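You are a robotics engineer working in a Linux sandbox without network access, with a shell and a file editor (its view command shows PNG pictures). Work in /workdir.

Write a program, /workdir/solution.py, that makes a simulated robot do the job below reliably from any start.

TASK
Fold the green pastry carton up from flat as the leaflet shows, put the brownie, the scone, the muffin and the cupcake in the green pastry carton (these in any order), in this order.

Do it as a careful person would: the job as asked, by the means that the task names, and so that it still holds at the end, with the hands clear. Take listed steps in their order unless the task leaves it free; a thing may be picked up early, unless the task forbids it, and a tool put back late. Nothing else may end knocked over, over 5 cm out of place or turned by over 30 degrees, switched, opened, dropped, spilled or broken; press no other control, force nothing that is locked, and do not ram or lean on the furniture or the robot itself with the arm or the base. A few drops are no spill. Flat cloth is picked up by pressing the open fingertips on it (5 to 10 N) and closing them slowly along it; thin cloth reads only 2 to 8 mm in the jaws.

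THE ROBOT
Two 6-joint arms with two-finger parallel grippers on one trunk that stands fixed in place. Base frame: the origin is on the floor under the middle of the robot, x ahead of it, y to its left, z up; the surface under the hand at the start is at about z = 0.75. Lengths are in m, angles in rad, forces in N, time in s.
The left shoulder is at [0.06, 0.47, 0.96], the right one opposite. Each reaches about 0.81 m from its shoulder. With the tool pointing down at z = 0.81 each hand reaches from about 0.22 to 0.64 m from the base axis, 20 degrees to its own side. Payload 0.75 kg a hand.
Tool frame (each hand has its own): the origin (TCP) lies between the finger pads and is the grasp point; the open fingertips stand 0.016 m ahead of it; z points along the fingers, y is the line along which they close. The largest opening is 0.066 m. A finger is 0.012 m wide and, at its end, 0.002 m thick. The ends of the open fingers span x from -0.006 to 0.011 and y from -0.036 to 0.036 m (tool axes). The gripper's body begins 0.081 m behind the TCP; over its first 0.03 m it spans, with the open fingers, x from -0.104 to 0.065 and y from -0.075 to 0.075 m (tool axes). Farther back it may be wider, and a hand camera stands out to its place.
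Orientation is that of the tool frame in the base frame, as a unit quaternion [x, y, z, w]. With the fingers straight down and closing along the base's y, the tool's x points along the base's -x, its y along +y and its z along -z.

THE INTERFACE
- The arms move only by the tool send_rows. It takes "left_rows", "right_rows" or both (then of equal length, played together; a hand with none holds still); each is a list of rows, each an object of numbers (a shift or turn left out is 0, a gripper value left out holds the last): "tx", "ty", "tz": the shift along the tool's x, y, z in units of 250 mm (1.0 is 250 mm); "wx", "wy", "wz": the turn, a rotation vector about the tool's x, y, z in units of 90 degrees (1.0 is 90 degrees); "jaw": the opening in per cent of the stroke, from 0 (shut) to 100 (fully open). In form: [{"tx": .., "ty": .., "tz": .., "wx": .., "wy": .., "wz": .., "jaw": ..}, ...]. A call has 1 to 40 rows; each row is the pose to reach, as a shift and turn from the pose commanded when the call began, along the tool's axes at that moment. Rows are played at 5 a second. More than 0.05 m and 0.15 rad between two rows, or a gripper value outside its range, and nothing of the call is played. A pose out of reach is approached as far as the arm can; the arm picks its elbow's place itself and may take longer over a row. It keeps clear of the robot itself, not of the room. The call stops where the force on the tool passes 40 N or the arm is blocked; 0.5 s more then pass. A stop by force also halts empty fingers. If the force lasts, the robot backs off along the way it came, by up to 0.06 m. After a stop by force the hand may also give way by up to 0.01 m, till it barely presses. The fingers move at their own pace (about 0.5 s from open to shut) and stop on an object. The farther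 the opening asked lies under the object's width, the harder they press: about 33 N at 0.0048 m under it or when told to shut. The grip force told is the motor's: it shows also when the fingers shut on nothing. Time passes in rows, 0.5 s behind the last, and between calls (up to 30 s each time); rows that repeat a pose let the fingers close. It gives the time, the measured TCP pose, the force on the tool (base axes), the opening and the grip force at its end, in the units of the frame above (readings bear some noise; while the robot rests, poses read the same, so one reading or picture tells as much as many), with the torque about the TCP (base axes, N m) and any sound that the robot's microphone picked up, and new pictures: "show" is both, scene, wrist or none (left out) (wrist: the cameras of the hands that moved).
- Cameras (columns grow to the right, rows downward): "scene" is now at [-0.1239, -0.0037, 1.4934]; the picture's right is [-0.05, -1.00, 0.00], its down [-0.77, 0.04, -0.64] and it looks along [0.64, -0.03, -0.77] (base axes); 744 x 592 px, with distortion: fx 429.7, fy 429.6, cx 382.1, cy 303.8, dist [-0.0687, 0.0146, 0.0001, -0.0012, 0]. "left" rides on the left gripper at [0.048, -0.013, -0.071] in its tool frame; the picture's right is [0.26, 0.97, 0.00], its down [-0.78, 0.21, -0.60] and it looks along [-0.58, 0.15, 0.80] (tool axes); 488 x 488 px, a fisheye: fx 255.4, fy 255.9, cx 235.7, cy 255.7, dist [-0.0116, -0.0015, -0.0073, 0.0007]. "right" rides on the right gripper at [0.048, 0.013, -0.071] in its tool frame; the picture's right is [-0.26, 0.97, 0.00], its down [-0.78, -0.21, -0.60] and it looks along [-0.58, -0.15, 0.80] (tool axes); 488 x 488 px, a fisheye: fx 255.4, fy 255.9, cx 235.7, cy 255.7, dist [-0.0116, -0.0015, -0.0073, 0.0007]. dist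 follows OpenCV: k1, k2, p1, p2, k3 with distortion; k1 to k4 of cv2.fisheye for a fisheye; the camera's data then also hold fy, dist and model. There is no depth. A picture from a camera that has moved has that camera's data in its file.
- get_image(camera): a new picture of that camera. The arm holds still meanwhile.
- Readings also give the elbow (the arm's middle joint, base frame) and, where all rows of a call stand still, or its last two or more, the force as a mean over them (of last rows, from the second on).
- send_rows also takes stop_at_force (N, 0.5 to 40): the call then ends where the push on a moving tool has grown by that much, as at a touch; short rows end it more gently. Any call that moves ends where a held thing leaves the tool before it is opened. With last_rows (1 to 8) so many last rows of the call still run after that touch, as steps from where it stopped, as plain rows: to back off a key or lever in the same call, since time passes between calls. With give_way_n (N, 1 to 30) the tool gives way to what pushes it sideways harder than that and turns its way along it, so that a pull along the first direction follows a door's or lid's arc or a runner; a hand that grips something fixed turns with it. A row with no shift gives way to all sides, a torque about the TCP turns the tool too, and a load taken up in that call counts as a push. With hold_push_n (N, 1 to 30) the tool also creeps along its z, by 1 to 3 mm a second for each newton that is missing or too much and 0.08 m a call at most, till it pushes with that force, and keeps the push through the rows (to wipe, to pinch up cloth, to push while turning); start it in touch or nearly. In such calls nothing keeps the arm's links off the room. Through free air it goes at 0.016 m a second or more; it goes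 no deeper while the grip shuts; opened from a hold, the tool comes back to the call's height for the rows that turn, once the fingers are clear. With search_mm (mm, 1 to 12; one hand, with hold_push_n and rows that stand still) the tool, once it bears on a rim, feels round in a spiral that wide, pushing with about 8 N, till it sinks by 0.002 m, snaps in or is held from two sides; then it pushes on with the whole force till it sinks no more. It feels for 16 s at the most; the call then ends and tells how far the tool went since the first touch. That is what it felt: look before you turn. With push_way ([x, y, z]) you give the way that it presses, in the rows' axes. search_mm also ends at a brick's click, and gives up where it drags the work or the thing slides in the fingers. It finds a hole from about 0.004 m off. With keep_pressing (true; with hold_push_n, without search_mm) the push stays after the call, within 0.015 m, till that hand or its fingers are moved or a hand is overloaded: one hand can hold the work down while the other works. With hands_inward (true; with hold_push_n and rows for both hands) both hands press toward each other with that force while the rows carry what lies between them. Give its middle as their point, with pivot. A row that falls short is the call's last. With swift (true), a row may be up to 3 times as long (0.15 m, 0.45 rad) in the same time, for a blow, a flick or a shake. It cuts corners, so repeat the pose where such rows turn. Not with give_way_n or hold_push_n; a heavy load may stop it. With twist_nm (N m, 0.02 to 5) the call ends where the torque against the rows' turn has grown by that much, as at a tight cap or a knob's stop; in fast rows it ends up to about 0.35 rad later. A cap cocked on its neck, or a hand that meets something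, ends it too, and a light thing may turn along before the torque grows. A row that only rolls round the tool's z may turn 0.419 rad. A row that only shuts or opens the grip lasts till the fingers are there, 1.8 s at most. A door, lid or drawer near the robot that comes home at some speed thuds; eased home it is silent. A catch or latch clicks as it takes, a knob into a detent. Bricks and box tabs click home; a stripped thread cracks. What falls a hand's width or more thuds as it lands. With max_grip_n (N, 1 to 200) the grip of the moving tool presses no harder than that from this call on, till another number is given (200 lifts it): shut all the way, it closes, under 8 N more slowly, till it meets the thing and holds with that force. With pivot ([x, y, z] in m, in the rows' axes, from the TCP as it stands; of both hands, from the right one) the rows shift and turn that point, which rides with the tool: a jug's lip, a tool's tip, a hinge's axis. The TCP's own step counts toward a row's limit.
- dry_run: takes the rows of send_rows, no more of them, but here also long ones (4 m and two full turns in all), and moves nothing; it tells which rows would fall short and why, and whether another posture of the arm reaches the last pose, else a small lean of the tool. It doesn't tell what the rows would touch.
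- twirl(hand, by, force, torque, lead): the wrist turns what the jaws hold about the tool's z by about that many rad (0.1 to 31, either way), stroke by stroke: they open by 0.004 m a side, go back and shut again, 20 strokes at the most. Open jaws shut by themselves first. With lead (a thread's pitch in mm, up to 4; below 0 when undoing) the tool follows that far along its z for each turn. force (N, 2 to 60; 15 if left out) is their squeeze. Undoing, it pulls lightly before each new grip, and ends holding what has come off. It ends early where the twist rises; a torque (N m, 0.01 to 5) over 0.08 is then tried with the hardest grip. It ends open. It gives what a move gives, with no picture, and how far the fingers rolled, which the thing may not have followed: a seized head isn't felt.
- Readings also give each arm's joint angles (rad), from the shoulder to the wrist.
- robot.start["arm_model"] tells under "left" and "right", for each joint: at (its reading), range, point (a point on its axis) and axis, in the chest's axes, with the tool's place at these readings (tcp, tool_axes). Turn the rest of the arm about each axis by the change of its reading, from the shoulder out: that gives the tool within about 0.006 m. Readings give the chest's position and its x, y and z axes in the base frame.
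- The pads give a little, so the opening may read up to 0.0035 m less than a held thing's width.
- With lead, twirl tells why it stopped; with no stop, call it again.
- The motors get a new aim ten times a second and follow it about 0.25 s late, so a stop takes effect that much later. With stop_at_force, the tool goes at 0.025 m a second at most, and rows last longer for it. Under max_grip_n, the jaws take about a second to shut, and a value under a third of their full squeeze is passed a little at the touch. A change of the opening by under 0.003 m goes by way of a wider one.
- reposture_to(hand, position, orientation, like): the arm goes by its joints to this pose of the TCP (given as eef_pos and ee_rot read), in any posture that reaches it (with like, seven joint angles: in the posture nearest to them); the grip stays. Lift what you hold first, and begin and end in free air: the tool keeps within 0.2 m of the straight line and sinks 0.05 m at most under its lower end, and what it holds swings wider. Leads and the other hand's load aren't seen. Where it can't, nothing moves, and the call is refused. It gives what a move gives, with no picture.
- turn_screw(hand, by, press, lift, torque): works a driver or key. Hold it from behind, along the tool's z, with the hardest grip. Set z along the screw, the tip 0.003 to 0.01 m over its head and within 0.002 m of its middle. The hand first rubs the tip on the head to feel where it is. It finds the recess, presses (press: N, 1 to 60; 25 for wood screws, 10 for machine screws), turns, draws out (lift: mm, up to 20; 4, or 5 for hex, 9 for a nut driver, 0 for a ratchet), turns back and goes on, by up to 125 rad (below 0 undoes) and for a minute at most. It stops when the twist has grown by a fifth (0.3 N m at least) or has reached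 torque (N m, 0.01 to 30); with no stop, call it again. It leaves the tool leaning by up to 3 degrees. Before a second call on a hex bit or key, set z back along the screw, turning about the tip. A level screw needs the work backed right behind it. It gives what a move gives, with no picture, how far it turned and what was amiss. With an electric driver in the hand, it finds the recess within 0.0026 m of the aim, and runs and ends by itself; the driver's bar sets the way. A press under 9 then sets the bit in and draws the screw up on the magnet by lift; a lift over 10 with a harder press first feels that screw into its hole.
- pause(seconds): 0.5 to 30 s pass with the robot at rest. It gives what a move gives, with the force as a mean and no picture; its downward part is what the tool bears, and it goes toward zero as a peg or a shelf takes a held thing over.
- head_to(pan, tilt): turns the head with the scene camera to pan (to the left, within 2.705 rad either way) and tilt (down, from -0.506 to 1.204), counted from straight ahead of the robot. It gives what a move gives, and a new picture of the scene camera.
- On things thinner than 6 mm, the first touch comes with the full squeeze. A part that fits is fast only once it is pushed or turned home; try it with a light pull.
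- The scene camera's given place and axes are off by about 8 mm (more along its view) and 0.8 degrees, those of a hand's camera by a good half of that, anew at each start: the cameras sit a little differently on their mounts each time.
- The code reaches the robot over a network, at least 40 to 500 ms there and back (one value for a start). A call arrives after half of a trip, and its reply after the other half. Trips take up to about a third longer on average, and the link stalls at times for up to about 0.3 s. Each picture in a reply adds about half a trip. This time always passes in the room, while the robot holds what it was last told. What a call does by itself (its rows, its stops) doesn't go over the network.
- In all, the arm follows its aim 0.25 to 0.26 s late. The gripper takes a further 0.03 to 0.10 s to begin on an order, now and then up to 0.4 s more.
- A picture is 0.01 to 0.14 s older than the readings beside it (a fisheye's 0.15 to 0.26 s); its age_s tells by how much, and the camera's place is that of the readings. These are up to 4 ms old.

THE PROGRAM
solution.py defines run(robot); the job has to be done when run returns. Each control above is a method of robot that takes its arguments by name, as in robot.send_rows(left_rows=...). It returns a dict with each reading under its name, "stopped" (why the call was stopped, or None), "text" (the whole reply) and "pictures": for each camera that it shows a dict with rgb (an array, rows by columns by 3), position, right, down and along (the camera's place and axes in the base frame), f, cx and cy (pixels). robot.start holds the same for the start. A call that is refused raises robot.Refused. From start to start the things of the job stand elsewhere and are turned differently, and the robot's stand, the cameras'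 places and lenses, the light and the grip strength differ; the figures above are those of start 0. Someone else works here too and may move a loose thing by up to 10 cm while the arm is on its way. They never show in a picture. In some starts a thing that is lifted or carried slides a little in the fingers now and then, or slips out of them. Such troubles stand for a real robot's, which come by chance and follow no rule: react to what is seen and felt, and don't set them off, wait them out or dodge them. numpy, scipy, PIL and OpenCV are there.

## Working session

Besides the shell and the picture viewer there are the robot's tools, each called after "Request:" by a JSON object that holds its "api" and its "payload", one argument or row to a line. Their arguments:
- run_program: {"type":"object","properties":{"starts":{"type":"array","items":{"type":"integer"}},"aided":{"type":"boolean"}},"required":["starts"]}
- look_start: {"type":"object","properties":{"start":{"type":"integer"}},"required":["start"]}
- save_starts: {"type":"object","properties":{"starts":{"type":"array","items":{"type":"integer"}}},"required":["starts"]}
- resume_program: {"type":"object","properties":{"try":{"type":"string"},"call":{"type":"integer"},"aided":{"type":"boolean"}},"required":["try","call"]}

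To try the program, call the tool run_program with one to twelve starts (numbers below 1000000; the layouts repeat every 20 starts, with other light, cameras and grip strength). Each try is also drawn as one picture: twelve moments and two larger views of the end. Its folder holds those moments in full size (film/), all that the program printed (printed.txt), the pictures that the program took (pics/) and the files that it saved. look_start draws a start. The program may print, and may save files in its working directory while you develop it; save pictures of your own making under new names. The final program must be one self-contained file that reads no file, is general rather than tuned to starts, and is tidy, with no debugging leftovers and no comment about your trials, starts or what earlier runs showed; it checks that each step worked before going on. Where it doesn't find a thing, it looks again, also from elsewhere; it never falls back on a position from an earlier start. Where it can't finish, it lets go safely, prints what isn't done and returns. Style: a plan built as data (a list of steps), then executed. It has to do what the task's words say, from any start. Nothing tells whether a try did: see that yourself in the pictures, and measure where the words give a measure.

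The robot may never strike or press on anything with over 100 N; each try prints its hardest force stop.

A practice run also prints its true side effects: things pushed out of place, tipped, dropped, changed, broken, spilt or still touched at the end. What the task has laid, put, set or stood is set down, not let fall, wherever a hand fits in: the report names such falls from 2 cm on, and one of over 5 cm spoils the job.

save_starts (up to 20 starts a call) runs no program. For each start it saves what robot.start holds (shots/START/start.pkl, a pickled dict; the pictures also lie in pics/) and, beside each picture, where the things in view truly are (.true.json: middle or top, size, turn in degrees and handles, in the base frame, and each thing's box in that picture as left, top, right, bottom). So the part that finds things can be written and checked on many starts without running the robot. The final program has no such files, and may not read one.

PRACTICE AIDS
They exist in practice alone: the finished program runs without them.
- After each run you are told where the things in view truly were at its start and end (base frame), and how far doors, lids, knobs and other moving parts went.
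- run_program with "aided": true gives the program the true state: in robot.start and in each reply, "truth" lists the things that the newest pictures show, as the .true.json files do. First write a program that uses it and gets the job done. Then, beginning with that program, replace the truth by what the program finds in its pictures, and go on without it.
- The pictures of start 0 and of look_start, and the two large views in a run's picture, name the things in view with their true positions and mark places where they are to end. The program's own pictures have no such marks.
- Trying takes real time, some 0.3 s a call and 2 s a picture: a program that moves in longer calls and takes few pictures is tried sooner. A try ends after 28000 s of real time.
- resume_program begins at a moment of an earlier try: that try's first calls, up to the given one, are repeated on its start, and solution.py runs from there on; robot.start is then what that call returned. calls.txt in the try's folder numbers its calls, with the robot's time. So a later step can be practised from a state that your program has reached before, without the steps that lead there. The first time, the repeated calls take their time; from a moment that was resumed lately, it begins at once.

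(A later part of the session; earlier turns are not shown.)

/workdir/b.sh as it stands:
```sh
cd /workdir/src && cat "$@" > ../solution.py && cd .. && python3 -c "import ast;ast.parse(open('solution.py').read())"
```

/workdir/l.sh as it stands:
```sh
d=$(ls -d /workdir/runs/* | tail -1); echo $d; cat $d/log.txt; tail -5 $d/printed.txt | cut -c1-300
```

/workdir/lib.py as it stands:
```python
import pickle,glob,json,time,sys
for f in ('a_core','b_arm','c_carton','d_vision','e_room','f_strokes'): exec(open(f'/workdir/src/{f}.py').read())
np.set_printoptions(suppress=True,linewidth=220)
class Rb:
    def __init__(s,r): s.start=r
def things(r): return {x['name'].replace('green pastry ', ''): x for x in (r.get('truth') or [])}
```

```bash
cd /workdir/src; ls -la; cat b.sh l.sh lib.py; cat a_core.py
```

```text
total 76
drwxr-xr-x 2 agent agent  4096 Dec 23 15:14 .
drwxr-xr-x 9 agent agent  4096 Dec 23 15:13 ..
-rw-r--r-- 1 agent agent  6392 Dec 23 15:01 a_core.py
-rw-r--r-- 1 agent agent  8071 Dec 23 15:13 b_arm.py
-rw-r--r-- 1 agent agent  2581 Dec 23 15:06 c_carton.py
-rw-r--r-- 1 agent agent  8577 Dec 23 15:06 d_vision.py
-rw-r--r-- 1 agent agent  1147 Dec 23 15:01 dev.py
-rw-r--r-- 1 agent agent  1464 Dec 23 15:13 e_room.py
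-rw-r--r-- 1 agent agent 17820 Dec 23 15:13 f_strokes.py
-rw-r--r-- 1 agent agent  1347 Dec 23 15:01 x1.py
-rw-r--r-- 1 agent agent   735 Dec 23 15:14 x2.py
"""Folds the flat pastry carton and packs the four pastries into it.

Lengths are in mm and angles in degrees, except for joint angles (rad).
"""
import math
import re
from collections import namedtuple

import cv2
import numpy as np
from scipy.optimize import least_squares
from scipy.spatial.transform import Rotation

# ---------------------------------------------------------------- geometry

DEG = math.pi / 180
TABLE = 750.0
EX, EY, UP = np.eye(3)
DOWN = np.diag([-1.0, 1.0, -1.0])


def sin(angle):
    return math.sin(angle * DEG)


def cos(angle):
    return math.cos(angle * DEG)


def atan2(y, x):
    return math.atan2(y, x) / DEG


def vec(*values):
    return np.array(values, float)


def heading(angle):
    return vec(cos(angle), sin(angle), 0)


def wrap(angle, period=360):
    return (angle + period / 2) % period - period / 2


def spin(vector):
    """Rotation matrix of a rotation vector (rad)."""
    return cv2.Rodrigues(np.asarray(vector, float))[0]


def spin_of(matrix):
    return Rotation.from_matrix(matrix).as_rotvec()


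def turn(axis, angle):
    return spin(np.asarray(axis, float) * (angle * DEG))


class Frame:
    """A frame that lies on the table: x, y and its turn about the vertical."""

    def __init__(self, x=0.0, y=0.0, yaw=0.0):
        self.x, self.y, self.yaw = float(x), float(y), float(yaw)
        self.origin = vec(x, y, TABLE)
        self.axes = turn(UP, yaw)

    def to_base(self, points):
        return np.asarray(points, float) @ self.axes.T + self.origin

    def from_base(self, points):
        return (np.asarray(points, float) - self.origin) @ self.axes

    def moved(self, u=0.0, v=0.0, yaw=0.0):
        return Frame(*self.to_base(vec(u, v, 0))[:2], self.yaw + yaw)


class View:
    """A picture with its lens and the place of its camera."""

    def __init__(self, picture, place=None, axes=None):
        self.picture = picture
        self.rgb = picture["rgb"]
        self.fisheye = picture["model"] == "fisheye"
        self.focus = vec(picture["f"], picture["fy"])
        self.middle = vec(picture["cx"], picture["cy"])
        self.dist = np.asarray(picture["dist"], float)
        self.place = np.asarray(picture["position"], float) * 1000 if place is None else place
        if axes is None:
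            told = np.array([picture[name] for name in ("right", "down", "along")], float).T
            axes = Rotation.from_matrix(told).as_matrix()
        self.axes = axes

    def shifted(self, change):
        """The same picture, its camera moved (mm) and turned (rad) by six numbers."""
        return View(self.picture, self.place + change[:3], spin(change[3:]) @ self.axes)

    def project(self, points):
        x, y, z = np.moveaxis((np.asarray(points, float) - self.place) @ self.axes, -1, 0)
        k = self.dist
        if self.fisheye:
            radius = np.hypot(x, y) + 1e-9
            angle = np.arctan2(radius, z)
            s = np.minimum(angle * angle, 2.0)
            scale = angle * (1 + s * (k[0] + s * (k[1] + s * (k[2] + s * k[3])))) / radius
            x, y = x * scale, y * scale
        else:
            z = np.maximum(z, 1.0)
            a, b = x / z, y / z
            s = a * a + b * b
            scale = 1 + s * (k[0] + s * (k[1] + s * k[4]))
            x = a * scale + 2 * k[2] * a * b + k[3] * (s + 2 * a * a)
            y = b * scale + 2 * k[3] * a * b + k[2] * (s + 2 * b * b)
        return np.stack([x, y], -1) * self.focus + self.middle

    def shows(self, pixels, border=4):
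        height, width = self.rgb.shape[:2]
        inside = ((pixels >= border) & (pixels < vec(width, height) - 1 - border)).all(-1)
        if self.fisheye:
            inside &= np.linalg.norm(pixels - self.middle, axis=-1) < 1.06 * self.focus[0]
        return inside


def sample(image, pixels):
    """Values of an image at an array of pixel positions."""
    flat = np.asarray(pixels, np.float32).reshape(-1, 2)
    padded = np.zeros((len(flat) // 1024 + 1, 1024, 2), np.float32)
    padded.reshape(-1, 2)[:len(flat)] = flat
    values = cv2.remap(image, padded, None, cv2.INTER_LINEAR, borderMode=cv2.BORDER_REPLICATE)
    return values.reshape((-1,) + image.shape[2:])[:len(flat)].reshape(pixels.shape[:-1] + image.shape[2:])


# -------------------------------------------------------------- kinematics

SIDE = {"left": 1, "right": -1}
UPPER_ARM, KINK, FOREARM, HAND = math.hypot(60, 300), math.atan2(60, 300), 300.0, 200.0
FLANGE_TO_TOOL = turn(EY, -90) @ DOWN
TIP = vec(3, 0, 16)
STROKE = 66.0


def shoulder(side):
    return vec(60, 470 * SIDE[side], 960)


def chain(side, q):
    """TCP, tool axes, and a point on each joint's axis with its direction."""
    a = spin(UP * q[0])
    b = a @ spin(EY * q[1])
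    c = b @ spin(EY * (q[2] - math.pi / 2))
    d = c @ spin(EX * q[3])
    e = d @ spin(EY * q[4])
    f = e @ spin(EX * q[5])
    root = shoulder(side)
    elbow = root + b @ vec(60, 0, 300)
    wrist = elbow + c[:, 0] * FOREARM
    return (wrist + f[:, 0] * HAND, f @ FLANGE_TO_TOOL, np.array([root, root, elbow, wrist, wrist, wrist]),
            np.array([UP, a[:, 1], a[:, 1], c[:, 0], d[:, 1], e[:, 0]]))


def solve(side, tcp, axes):
    """Joint angles for a pose of the TCP, or None where the arm cannot take it."""
    w = tcp - HAND * axes[:, 2] - shoulder(side)
    span = np.linalg.norm(w)
    if not 100 < span < UPPER_ARM + FOREARM - 1:
        return None
    q1 = math.atan2(w[1], w[0])
    q2 = (math.atan2(math.hypot(w[0], w[1]), w[2]) - KINK
          - math.acos((UPPER_ARM ** 2 + span ** 2 - FOREARM ** 2) / (2 * UPPER_ARM * span)))
    q3 = math.pi + KINK - math.acos((UPPER_ARM ** 2 + FOREARM ** 2 - span ** 2) / (2 * UPPER_ARM * FOREARM))
    m = (spin(UP * q1) @ spin(EY * (q2 + q3 - math.pi / 2))).T @ axes @ FLANGE_TO_TOOL.T
    q = vec(q1, q2, q3, math.atan2(m[1, 0], -m[2, 0]), math.acos(np.clip(m[0, 0], -1, 1)), math.atan2(m[0, 1], m[0, 2]))
    return q if q[1] < 1.2 and q[2] > 0.3 and 0.15 < q[4] < 2.18 and max(abs(q[3]), abs(q[5])) < 3.03 else None


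def between(start, end, step, step_turn):
    """Evenly spaced poses from just after start up to end."""
    swing = spin_of(start[1].T @ end[1])
    count = max(1, math.ceil(max(np.linalg.norm(end[0] - start[0]) / step, np.linalg.norm(swing) / step_turn)))
    return [(start[0] + (end[0] - start[0]) * k, start[1] @ spin(swing * k)) for k in np.arange(1, count + 1) / count]
cat: b.sh: No such file or directory
cat: l.sh: No such file or directory
cat: lib.py: No such file or directory
```

```bash
cd /workdir/src; cat b_arm.py; cat c_carton.py
```

```text
# --------------------------------------------------------------------- arm

Way = namedtuple("Way", "place axes gap push at", defaults=(None, 0.0, None))
Way.__doc__ = "Point midway between the fingertips, tool axes, opening, and a downward push (N) at a point."


class Halt(Exception):
    """A move ended early or could not be made."""


class Arm:
    """Moves the true fingertips, allowing for joint offsets, joint friction and joint softness."""

    SLACK = vec(5.5, 9.5, 7.5, 2.5, 2.0, 4.0) * 1e-3
    STIFFNESS = vec(55, 240, 227, 10.4, 40, 11) * 1e3

    def __init__(self, robot, side):
        self.robot, self.side, self.reply = robot, side, robot.start
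        self.offsets, self.mount = np.zeros(6), np.zeros(6)
        self.bias, self.drift = np.zeros(6), np.zeros(6)
        self.heard = ""
        self.resume()

    def resume(self):
        """Goes on from where the arm stands, as the robot does after a stop."""
        self.aim, self.jaw = self.joints, None
        self.command = (np.asarray(self.reply[self.side + "_eef_pos"], float) * 1000,
                        Rotation.from_quat(self.reply[self.side + "_ee_rot"]).as_matrix())
        self.drift = np.zeros(6)

    @property
    def joints(self):
        q, mirror = self.reply[self.side + "_joint angles"], -SIDE[self.side]
        return vec(mirror * q[0], q[1], q[3], mirror * q[4], q[5], mirror * q[6])

    @property
    def width(self):
        return self.reply[self.side + "_width"] * 1000

    @property
    def force(self):
        return np.asarray(self.reply[self.side + "_contact_force"], float)

    def pose(self, frame, joints=None):
        """Fingertips and tool axes in a frame, as read or at the given joint readings."""
        tcp, axes = chain(self.side, (self.joints if joints is None else joints) + self.offsets)[:2]
        return frame.from_base(tcp + axes @ TIP), frame.axes.T @ axes

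    def goal(self, frame):
        return self.pose(frame, self.aim)

    def joints_for(self, frame, way):
        axes = frame.axes @ way.axes
        q = solve(self.side, frame.to_base(way.place) - axes @ TIP, axes)
        return None if q is None else q - self.offsets

    def view(self, picture, joints, offsets=None, mount=None):
        """A picture of the hand's camera, placed by the calibrated arm."""
        offsets = self.offsets if offsets is None else offsets
        mount = self.mount if mount is None else mount
        told = View(picture)
        read_tcp, read_axes = chain(self.side, joints)[:2]
        tcp, axes = chain(self.side, joints + offsets)[:2]
        seat = read_axes.T @ (told.place - read_tcp) + mount[:3]
        return View(picture, tcp + axes @ seat, axes @ spin(mount[3:]) @ read_axes.T @ told.axes)

    def _commands(self, frame, ways):
        """The poses to command so that the arm goes through the ways and presses as they ask."""
        aim, drift, commands = self.aim, self.drift, []
        for way in ways:
            q = self.joints_for(frame, way)
            if q is None:
                raise Halt("out of reach")
            drift, aim = np.clip(drift + (q - aim) / 0.002, -1, 1), q
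            share = 1 - 0.55 * min(1, abs(way.push) / 12)
            q = q - self.bias + drift * self.SLACK * vec(1, share, share, 1, 1, 1)
            if way.push:
                points, axes = chain(self.side, aim + self.offsets)[2:]
                at = frame.to_base(way.place if way.at is None else way.at)
                q = q - way.push * np.cross(axes, at - points)[:, 2] / self.STIFFNESS
            commands.append(chain(self.side, q)[:2])
        return commands, aim, drift

    def _row(self, pose, gap):
        place, axes = self.command
        values = [*axes.T @ (pose[0] - place) / 250, *spin_of(axes.T @ pose[1]) / (math.pi / 2)]
        row = dict(zip(("tx", "ty", "tz", "wx", "wy", "wz"), map(float, values)))
        if gap is not None:
            jaw = float(np.clip(gap / STROKE * 100, 0, 100))
            jaw = 0.0 if jaw < 4.9 else jaw
            if self.jaw is None or abs(jaw - self.jaw) >= 4.9:
                self.jaw = jaw
            row["jaw"] = self.jaw
        return row

    def follow(self, frame, ways, grip=None, show=None, swift=False, **options):
        """Plays the ways, one row each. Raises Halt where the robot stops."""
        commands, aim, drift = self._commands(frame, ways)
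        scale = 3 if swift else 1
        steps, last = [], self.command
        for index, (pose, way) in enumerate(zip(commands, ways)):
            steps += [(part, way.gap, index) for part in between(last, pose, 46 * scale, 0.14 * scale)]
            last = pose
        if grip is not None:
            options["max_grip_n"] = grip
        if swift:
            options["swift"] = True
        for first in range(0, len(steps), 40):
            part = steps[first:first + 40]
            if show and first + 40 >= len(steps):
                options["show"] = show
            options[self.side + "_rows"] = [self._row(pose, gap) for pose, gap, _ in part]
            try:
                self.reply = self.robot.send_rows(**options)
            except self.robot.Refused as refusal:
                raise Halt(str(refusal))
            text = self.reply["text"]
            self.heard += " ".join(re.findall(r"heard: (.*)", text)) + " "
            stop = self.reply["stopped"] or ("out of reach" if "out of reach" in text else None)
            if stop:
                self.resume()
                row = re.search(r"row (\d+)", stop)
                done = part[min(int(row.group(1)), len(part)) - 1][2] if row else 0
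                if "left the tool" in stop and all(way.push < 5 for way in ways):
                    return self.follow(frame, ways[done:], grip, show, swift)
                raise Halt(stop)
            self.command = part[-1][0]
        self.aim, self.drift = aim, drift

    def move(self, frame, place, axes=None, gap=None, step=35, hold=0, learn=True, **options):
        """Goes in a straight line, and learns how far off the joints come to rest."""
        start = self.goal(frame)
        poses = between(start, (np.asarray(place, float), start[1] if axes is None else axes), step, 0.13)
        self.follow(frame, [Way(*pose, gap) for pose in poses + poses[-1:] * hold], **options)
        if learn:
            self.learn()

    def hurry(self, frame, way, hold=0, **options):
        """Goes swiftly through free air, slowing toward the end, by way of the wrist's own range of turn."""
        start, end = self.aim, self.joints_for(frame, way)
        if end is None:
            raise Halt("out of reach")
        first = self.goal(frame)[0]
        count = 2 + math.ceil(max(np.linalg.norm(way.place - first) / 70, np.abs(end - start).max() / 0.36))
        ways = []
        for k in np.sin(np.arange(1, count + 1) / count * math.pi / 2):
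            axes = self.pose(frame, start + (end - start) * k)[1]
            ways.append(Way(first + (way.place - first) * k, axes, way.gap))
        self.follow(frame, ways + ways[-1:] * hold, swift=True, **options)
        self.learn()

    def learn(self):
        self.bias = self.bias + 0.6 * (self.joints - self.aim)

    def reposture(self, frame, way):
        """Goes by the joints, which also makes the commanded pose known exactly."""
        q = self.joints_for(frame, way)
        if q is None:
            raise Halt("out of reach")
        tcp, axes = chain(self.side, q)[:2]
        mirror = -SIDE[self.side]
        like = [mirror * q[0], q[1], 0.0, q[2], mirror * q[3], q[4], mirror * q[5]]
        try:
            self.reply = self.robot.reposture_to(
                hand=self.side, position=list(map(float, tcp / 1000)), like=list(map(float, like)),
                orientation=list(map(float, Rotation.from_matrix(axes).as_quat())))
        except self.robot.Refused as refusal:
            raise Halt(str(refusal))
        self.resume()
        if self.reply["stopped"]:
            raise Halt(self.reply["stopped"])
        self.aim, self.command, self.bias = q, (tcp, axes), np.zeros(6)


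# ------------------------------------------------------------ carton model
# Carton frame: u toward the back wall, v toward the left end, z up from the table.

CARD = 1.5
WALL_HINGE, EAR_HINGE, OUTER_HINGE = 61.0, 98.5, 100.8
WALL, OUTER, TOP, INNER = 42.2, 42.2, 4.6, 40.7
BACK, FRONT, LEFT, RIGHT = 1, -1, 1, -1

# A panel's outline runs counter-clockwise, as (along its hinge, away from it).
# Each side of it is a fold, a plain edge, or a cut edge that shows the card's tan flutes.
Panel = namedtuple("Panel", "parent origin along out outline sides")


def trapezium(root, tip, length):
    return [(-root, 0), (root, 0), (tip, length), (-tip, length)]


def carton_panels():
    panels = {}
    for su in (BACK, FRONT):
        panels["wall", su] = Panel(None, vec(su * WALL_HINGE, 0, CARD / 2), -su * EY, su * EX,
                                   trapezium(EAR_HINGE, EAR_HINGE, WALL), "ffcf")
        for sv in (LEFT, RIGHT):
            way = -su * sv
            outline = [(-way * h, s) for h, s in ((2.2, 0), (41, 0), (38, 33.5), (24.5, 57), (7, 57), (2.2, 53))]
            panels["ear", su, sv] = Panel(
                ("wall", su), vec(way * EAR_HINGE, 0, 0), -way * EY, way * EX,
                outline if way < 0 else [outline[1], outline[0]] + outline[:1:-1], "fccccc")
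    for sv in (LEFT, RIGHT):
        panels["outer", sv] = Panel(None, vec(0, sv * OUTER_HINGE, CARD / 2), sv * EX, sv * EY,
                                    trapezium(61.7, 61.7, OUTER), "fpfp")
        panels["top", sv] = Panel(("outer", sv), vec(0, OUTER, 0), EX, EY, trapezium(59, 59, TOP), "fpfp")
        panels["inner", sv] = Panel(("top", sv), vec(0, TOP, 0), EX, EY, trapezium(59, 56, INNER), "fpcp")
    return panels


PANELS = carton_panels()
HINGE = {name: index for index, name in enumerate(PANELS)}
SLOTS = [[(su * a, sv * b) for a, b in ((19.5, 94.1), (19.5, 98.2), (45.2, 98.2), (45.2, 94.1))][::su * sv]
         for su in (1, -1) for sv in (1, -1)]


def panel_poses(angles):
    """Origin and axes (along, out, inner side) of each panel, for an array of sets of hinge angles."""
    angles = np.atleast_2d(angles) * DEG
    poses = {None: (np.zeros((len(angles), 3)), np.broadcast_to(np.eye(3), (len(angles), 3, 3)))}
    for (name, panel), angle in zip(PANELS.items(), angles.T):
        origin, axes = poses[panel.parent]
        c, s = np.cos(angle)[:, None], np.sin(angle)[:, None]
        own = np.stack([panel.along + 0 * c, c * panel.out + s * UP, c * UP - s * panel.out], -1)
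        poses[name] = origin + axes @ panel.origin, axes @ own
    return poses
```

```bash
cd /workdir/src; cat d_vision.py; cat e_room.py
```

```text
# ------------------------------------------------------------ carton vision

FINGER_ZONES = [np.array([(0, 208), (165, 176), (142, 255), (88, 400), (60, 488), (0, 488)]),
                np.array([(306, 214), (328, 214), (488, 300), (488, 488), (340, 488), (330, 400), (306, 290)])]


class Cues:
    """What a picture tells about the card: how green, how tan and how bright each pixel is."""

    def __init__(self, picture, side=None):
        red, green, blue = np.moveaxis(cv2.GaussianBlur(picture["rgb"].astype(np.float32), (0, 0), 0.6), -1, 0)
        light = (red + green + blue) / 3
        self.green = (green - (red + blue) / 2) / (0.6 * light + 40)
        self.tan = (red - green) / (0.6 * light + 40)
        self.light = np.log(light + 12)
        self.all = np.dstack([self.green, self.tan, self.light])
        clear = np.ones(light.shape, np.uint8)
        if side:
            zones = [zone if side == "left" else zone * (-1, 1) + (471, 0) for zone in FINGER_ZONES]
            cv2.fillPoly(clear, [np.where(zone == 471, 488, zone).astype(np.int32) for zone in zones], 0)
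        self.clear = clear.astype(np.float32)

    def seen(self, view, pixels):
        return view.shows(pixels) & (sample(self.clear, pixels) > 0.5)


def outline_points(outline, sides, step):
    """Points along an outline's sides, the outward directions there, and the kinds of side."""
    corners = np.array(outline, float)
    points, outward, kinds = [], [], []
    for a, b, kind in zip(corners, np.roll(corners, -1, 0), sides):
        length = np.linalg.norm(b - a)
        count = int(length / step + 0.5) if length > 3.9 else 0
        for k in (np.arange(count) + 0.5) / max(count, 1):
            points.append([*a + (b - a) * k, 0])
            outward.append([(b - a)[1] / length, (a - b)[0] / length, 0])
            kinds.append(kind)
    return np.array(points), np.array(outward), np.array(kinds)


def blank_edges():
    """Points on the top face of the flat blank, along its rim and round its slots, with outward directions."""
    quarter = [(103.2, 0), (103.2, 98.5), (102, 98.6), (99, 132), (85.5, 155.5), (68, 155.5), (63.2, 151.5),
               (63.2, 143), (59, 143), (56, 188.3), (45, 188.3), (19, 188.3), (0, 188.3)]
    points, outward, kinds = outline_points(quarter, "ccccccccc-c--", 4)
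    points, outward = points[kinds == "c"], outward[kinds == "c"]
    parts = [(points * (su, sv, 1), outward * (su, sv, 1)) for su in (1, -1) for sv in (1, -1)]
    parts += [outline_points(slot, "cccc", 2)[:2] for slot in SLOTS]
    return np.concatenate([p for p, _ in parts]) + UP * CARD, np.concatenate([n for _, n in parts])


def image_normals(view, points, outward, tangent):
    """Pixels of edge points, and the unit directions across the edges in the picture."""
    pixels = view.project(points)
    along = view.project(points + tangent) - pixels
    across = np.stack([along[..., 1], -along[..., 0]], -1)
    across /= np.linalg.norm(across, axis=-1, keepdims=True) + 1e-9
    lean = ((view.project(points + outward) - pixels) * across).sum(-1)
    return pixels, across * np.where(lean < 0, -1, 1)[..., None], np.abs(lean)


def peak_offsets(scores, offsets):
    """Where each row of scores peaks, with a slight liking for the middle, and how high."""
    rows = np.arange(len(scores))
    best = np.argmax(scores * (1 - 0.3 * np.abs(offsets) / offsets.max()), 1).clip(1, len(offsets) - 2)
    a, b, c = scores[rows, best - 1], scores[rows, best], scores[rows, best + 1]
    fine = np.clip(0.5 * (a - c) / np.minimum(a - 2 * b + c, -1e-6), -1, 1)
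    return offsets[best] + fine * (offsets[1] - offsets[0]), b


def settle(residuals, state, start, spread, tolerance, rounds=3):
    """Robust Gauss-Newton steps, with a prior of the given spread about start."""
    stiffness = np.diag(1 / np.asarray(spread, float) ** 2)
    nudges = np.diag(np.asarray(spread, float) * 1e-4)
    error = residuals(state)
    slopes = np.stack([(residuals(state + nudge) - error) / nudge.sum() for nudge in nudges], 1)
    for _ in range(rounds):
        weight = 1 / (tolerance ** 2 + error ** 2) / 4
        normal = slopes.T @ (slopes * weight[:, None]) + stiffness
        state = state - np.linalg.solve(normal, slopes.T @ (weight * error) + stiffness @ (state - start))
        error = residuals(state)
    return state, error, np.sqrt(np.diag(np.linalg.inv(normal)))


def table_map(view, image, around, half, cell, height=CARD):
    """The image laid on the table about a frame's origin: rows run along u, columns along v."""
    u, v = np.meshgrid(np.arange(-half[0], half[0] + 1, cell), np.arange(-half[1], half[1] + 1, cell), indexing="ij")
    pixels = view.project(around.to_base(np.dstack([u, v, np.full(u.shape, height)])))
    return sample(image, pixels), pixels


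def find_blank(view, cues, around, reach, turns):
    """The frame in which the flat blank best covers what is green, and how well it does (up to 1)."""
    cell, half = 4, 224
    green, pixels = table_map(view, cues.green, around, (half + reach[0], half + reach[1]), cell)
    vote = (np.clip(green / 0.1 - 1.8, -1, 1) * cues.seen(view, pixels)).astype(np.float32)
    rim = np.array([(103, 98), (99, 132), (85, 155), (59, 155), (56, 188)], float)
    rim = np.concatenate([rim, rim[::-1] * (-1, 1), -rim, rim[::-1] * (1, -1)])
    best = (-1, around)
    for yaw in turns:
        shape = np.zeros((2 * half // cell + 1,) * 2, np.uint8)
        corners = (rim @ turn(UP, yaw)[:2, :2].T + half) / cell
        cv2.fillPoly(shape, [np.round(corners[:, ::-1] * 16).astype(np.int32)], 1, shift=4)
        template = 2 * shape.astype(np.float32) - cv2.dilate(shape, np.ones((9, 9), np.uint8))
        _, score, _, (column, row) = cv2.minMaxLoc(cv2.matchTemplate(vote, template, cv2.TM_CCORR))
        found = around.moved(row * cell - reach[0], column * cell - reach[1], yaw)
        best = max(best, (score / np.abs(template).sum(), found), key=lambda pair: pair[0])
    return best[1], best[0]


def place_camera(view, cues, blank, reaches=(14, 10, 6, 4, 2.5, 2)):
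    """The view with its camera placed so that the blank's edges fit, and the share of them that do."""
    points, outward = blank_edges()
    points, outward = blank.to_base(points), outward @ blank.axes.T
    shift, fitted = np.zeros(6), 0.0
    for reach in reaches:
        pixels, across, _ = image_normals(view.shifted(shift), points, outward, np.cross(UP, outward))
        offsets = np.arange(-reach - 1, reach + 1.1, 0.5)
        profile = sample(cues.green, pixels[:, None] + across[:, None] * offsets[:, None])
        found, step = peak_offsets(profile[:, :-4] - profile[:, 4:], offsets[2:-2])
        edges = pixels + across * found[:, None]
        seen = cues.seen(view, edges)
        good = seen & (step > 0.08)
        if good.sum() < 60:
            return view, 0.0
        shift, error, _ = settle(
            lambda x: ((view.shifted(x).project(points[good]) - edges[good]) * across[good]).sum(1),
            shift, np.zeros(6), [30] * 3 + [0.1] * 3, max(0.4, reach / 5))
        fitted = (np.abs(error) < 1).sum() / max(seen.sum(), 150)
    return view.shifted(shift), fitted


Sighting = namedtuple("Sighting", "picture joints place axes")


def calibrate(arm, sightings, carton):
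    """Fits joint offsets, camera mount and the carton's frame to camera poses measured against the carton.

    Where the carton was moved between two pictures, it is given one frame before and one after."""
    def misfit(x, split):
        errors = []
        for index, seen in enumerate(sightings):
            frame = carton.moved(*(x[12:15] if index >= split else x[15:18]))
            view = arm.view(seen.picture, seen.joints, x[:6], x[6:12])
            errors += [(frame.from_base(view.place) - seen.place) / 0.8,
                       spin_of(frame.axes.T @ view.axes @ seen.axes.T) / (0.25 * DEG)]
        return np.concatenate(errors + [x / spread])

    spread = vec(*vec(0.7, 1, 1.2, 2.5, 2.5, 2.5) * DEG, 3, 3, 3, *[0.4 * DEG] * 3, *[60, 60, 20] * 2)
    start = np.concatenate([arm.offsets, arm.mount, np.zeros(6)])
    fit = least_squares(misfit, start, args=(0,), x_scale=spread, max_nfev=12)
    if fit.cost > 8 * len(sightings) + 15:
        fits = [least_squares(misfit, start, args=(split,), x_scale=spread, max_nfev=12)
                for split in range(1, len(sightings))]
        fit = min([fit] + [other for other in fits if other.cost < fit.cost / 2], key=lambda one: one.cost)
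    arm.offsets, arm.mount = fit.x[:6], fit.x[6:12]
    return carton.moved(*fit.x[12:15]), fit


# ---------------------------------------------------------------- the table

Room = namedtuple("Room", "back left right")
Room.__doc__ = "The free part of the dark work strip: its back edge (x) and the nearest things on either side (y)."


def find_room(view, cues, blank):
    """Measures the free part of the strip about the blank, in a picture of the scene camera."""
    cell, half = 4, (280, 520)
    values, _ = table_map(view, cues.all, Frame(blank.x, blank.y), half, cell, 0)
    plain, light = np.abs(values[..., 0]) < 0.14, values[..., 2]
    row, column = half[0] // cell, half[1] // cell
    level = np.median(light[row - 10:row + 10, column - 20:column + 20])
    dark = (plain & (light < level - 0.15))[:, column - 110:column + 60].mean(1)
    drop = [dark[k - 3:k].mean() - dark[k:k + 3].mean() for k in range(row + 12, len(dark) - 3)]
    edge = row + 12 + int(np.argmax(drop))
    band = slice(max(0, edge - 48), edge - 3)
    strip = np.percentile(light[band][plain[band]], 25)
    things = cv2.morphologyEx((plain & (light > (strip + level) / 2 + 0.2))[band].astype(np.uint8), cv2.MORPH_OPEN,
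                              np.ones((3, 3), np.uint8)).any(0)
    things[[0, -1]] = True
    left = column + int(np.argmax(things[column:]))
    right = column - int(np.argmax(things[column::-1]))
    return Room(blank.x + (edge - 0.5 - row) * cell, blank.y + (left - 0.5 - column) * cell,
                blank.y + (right + 0.5 - column) * cell)
```

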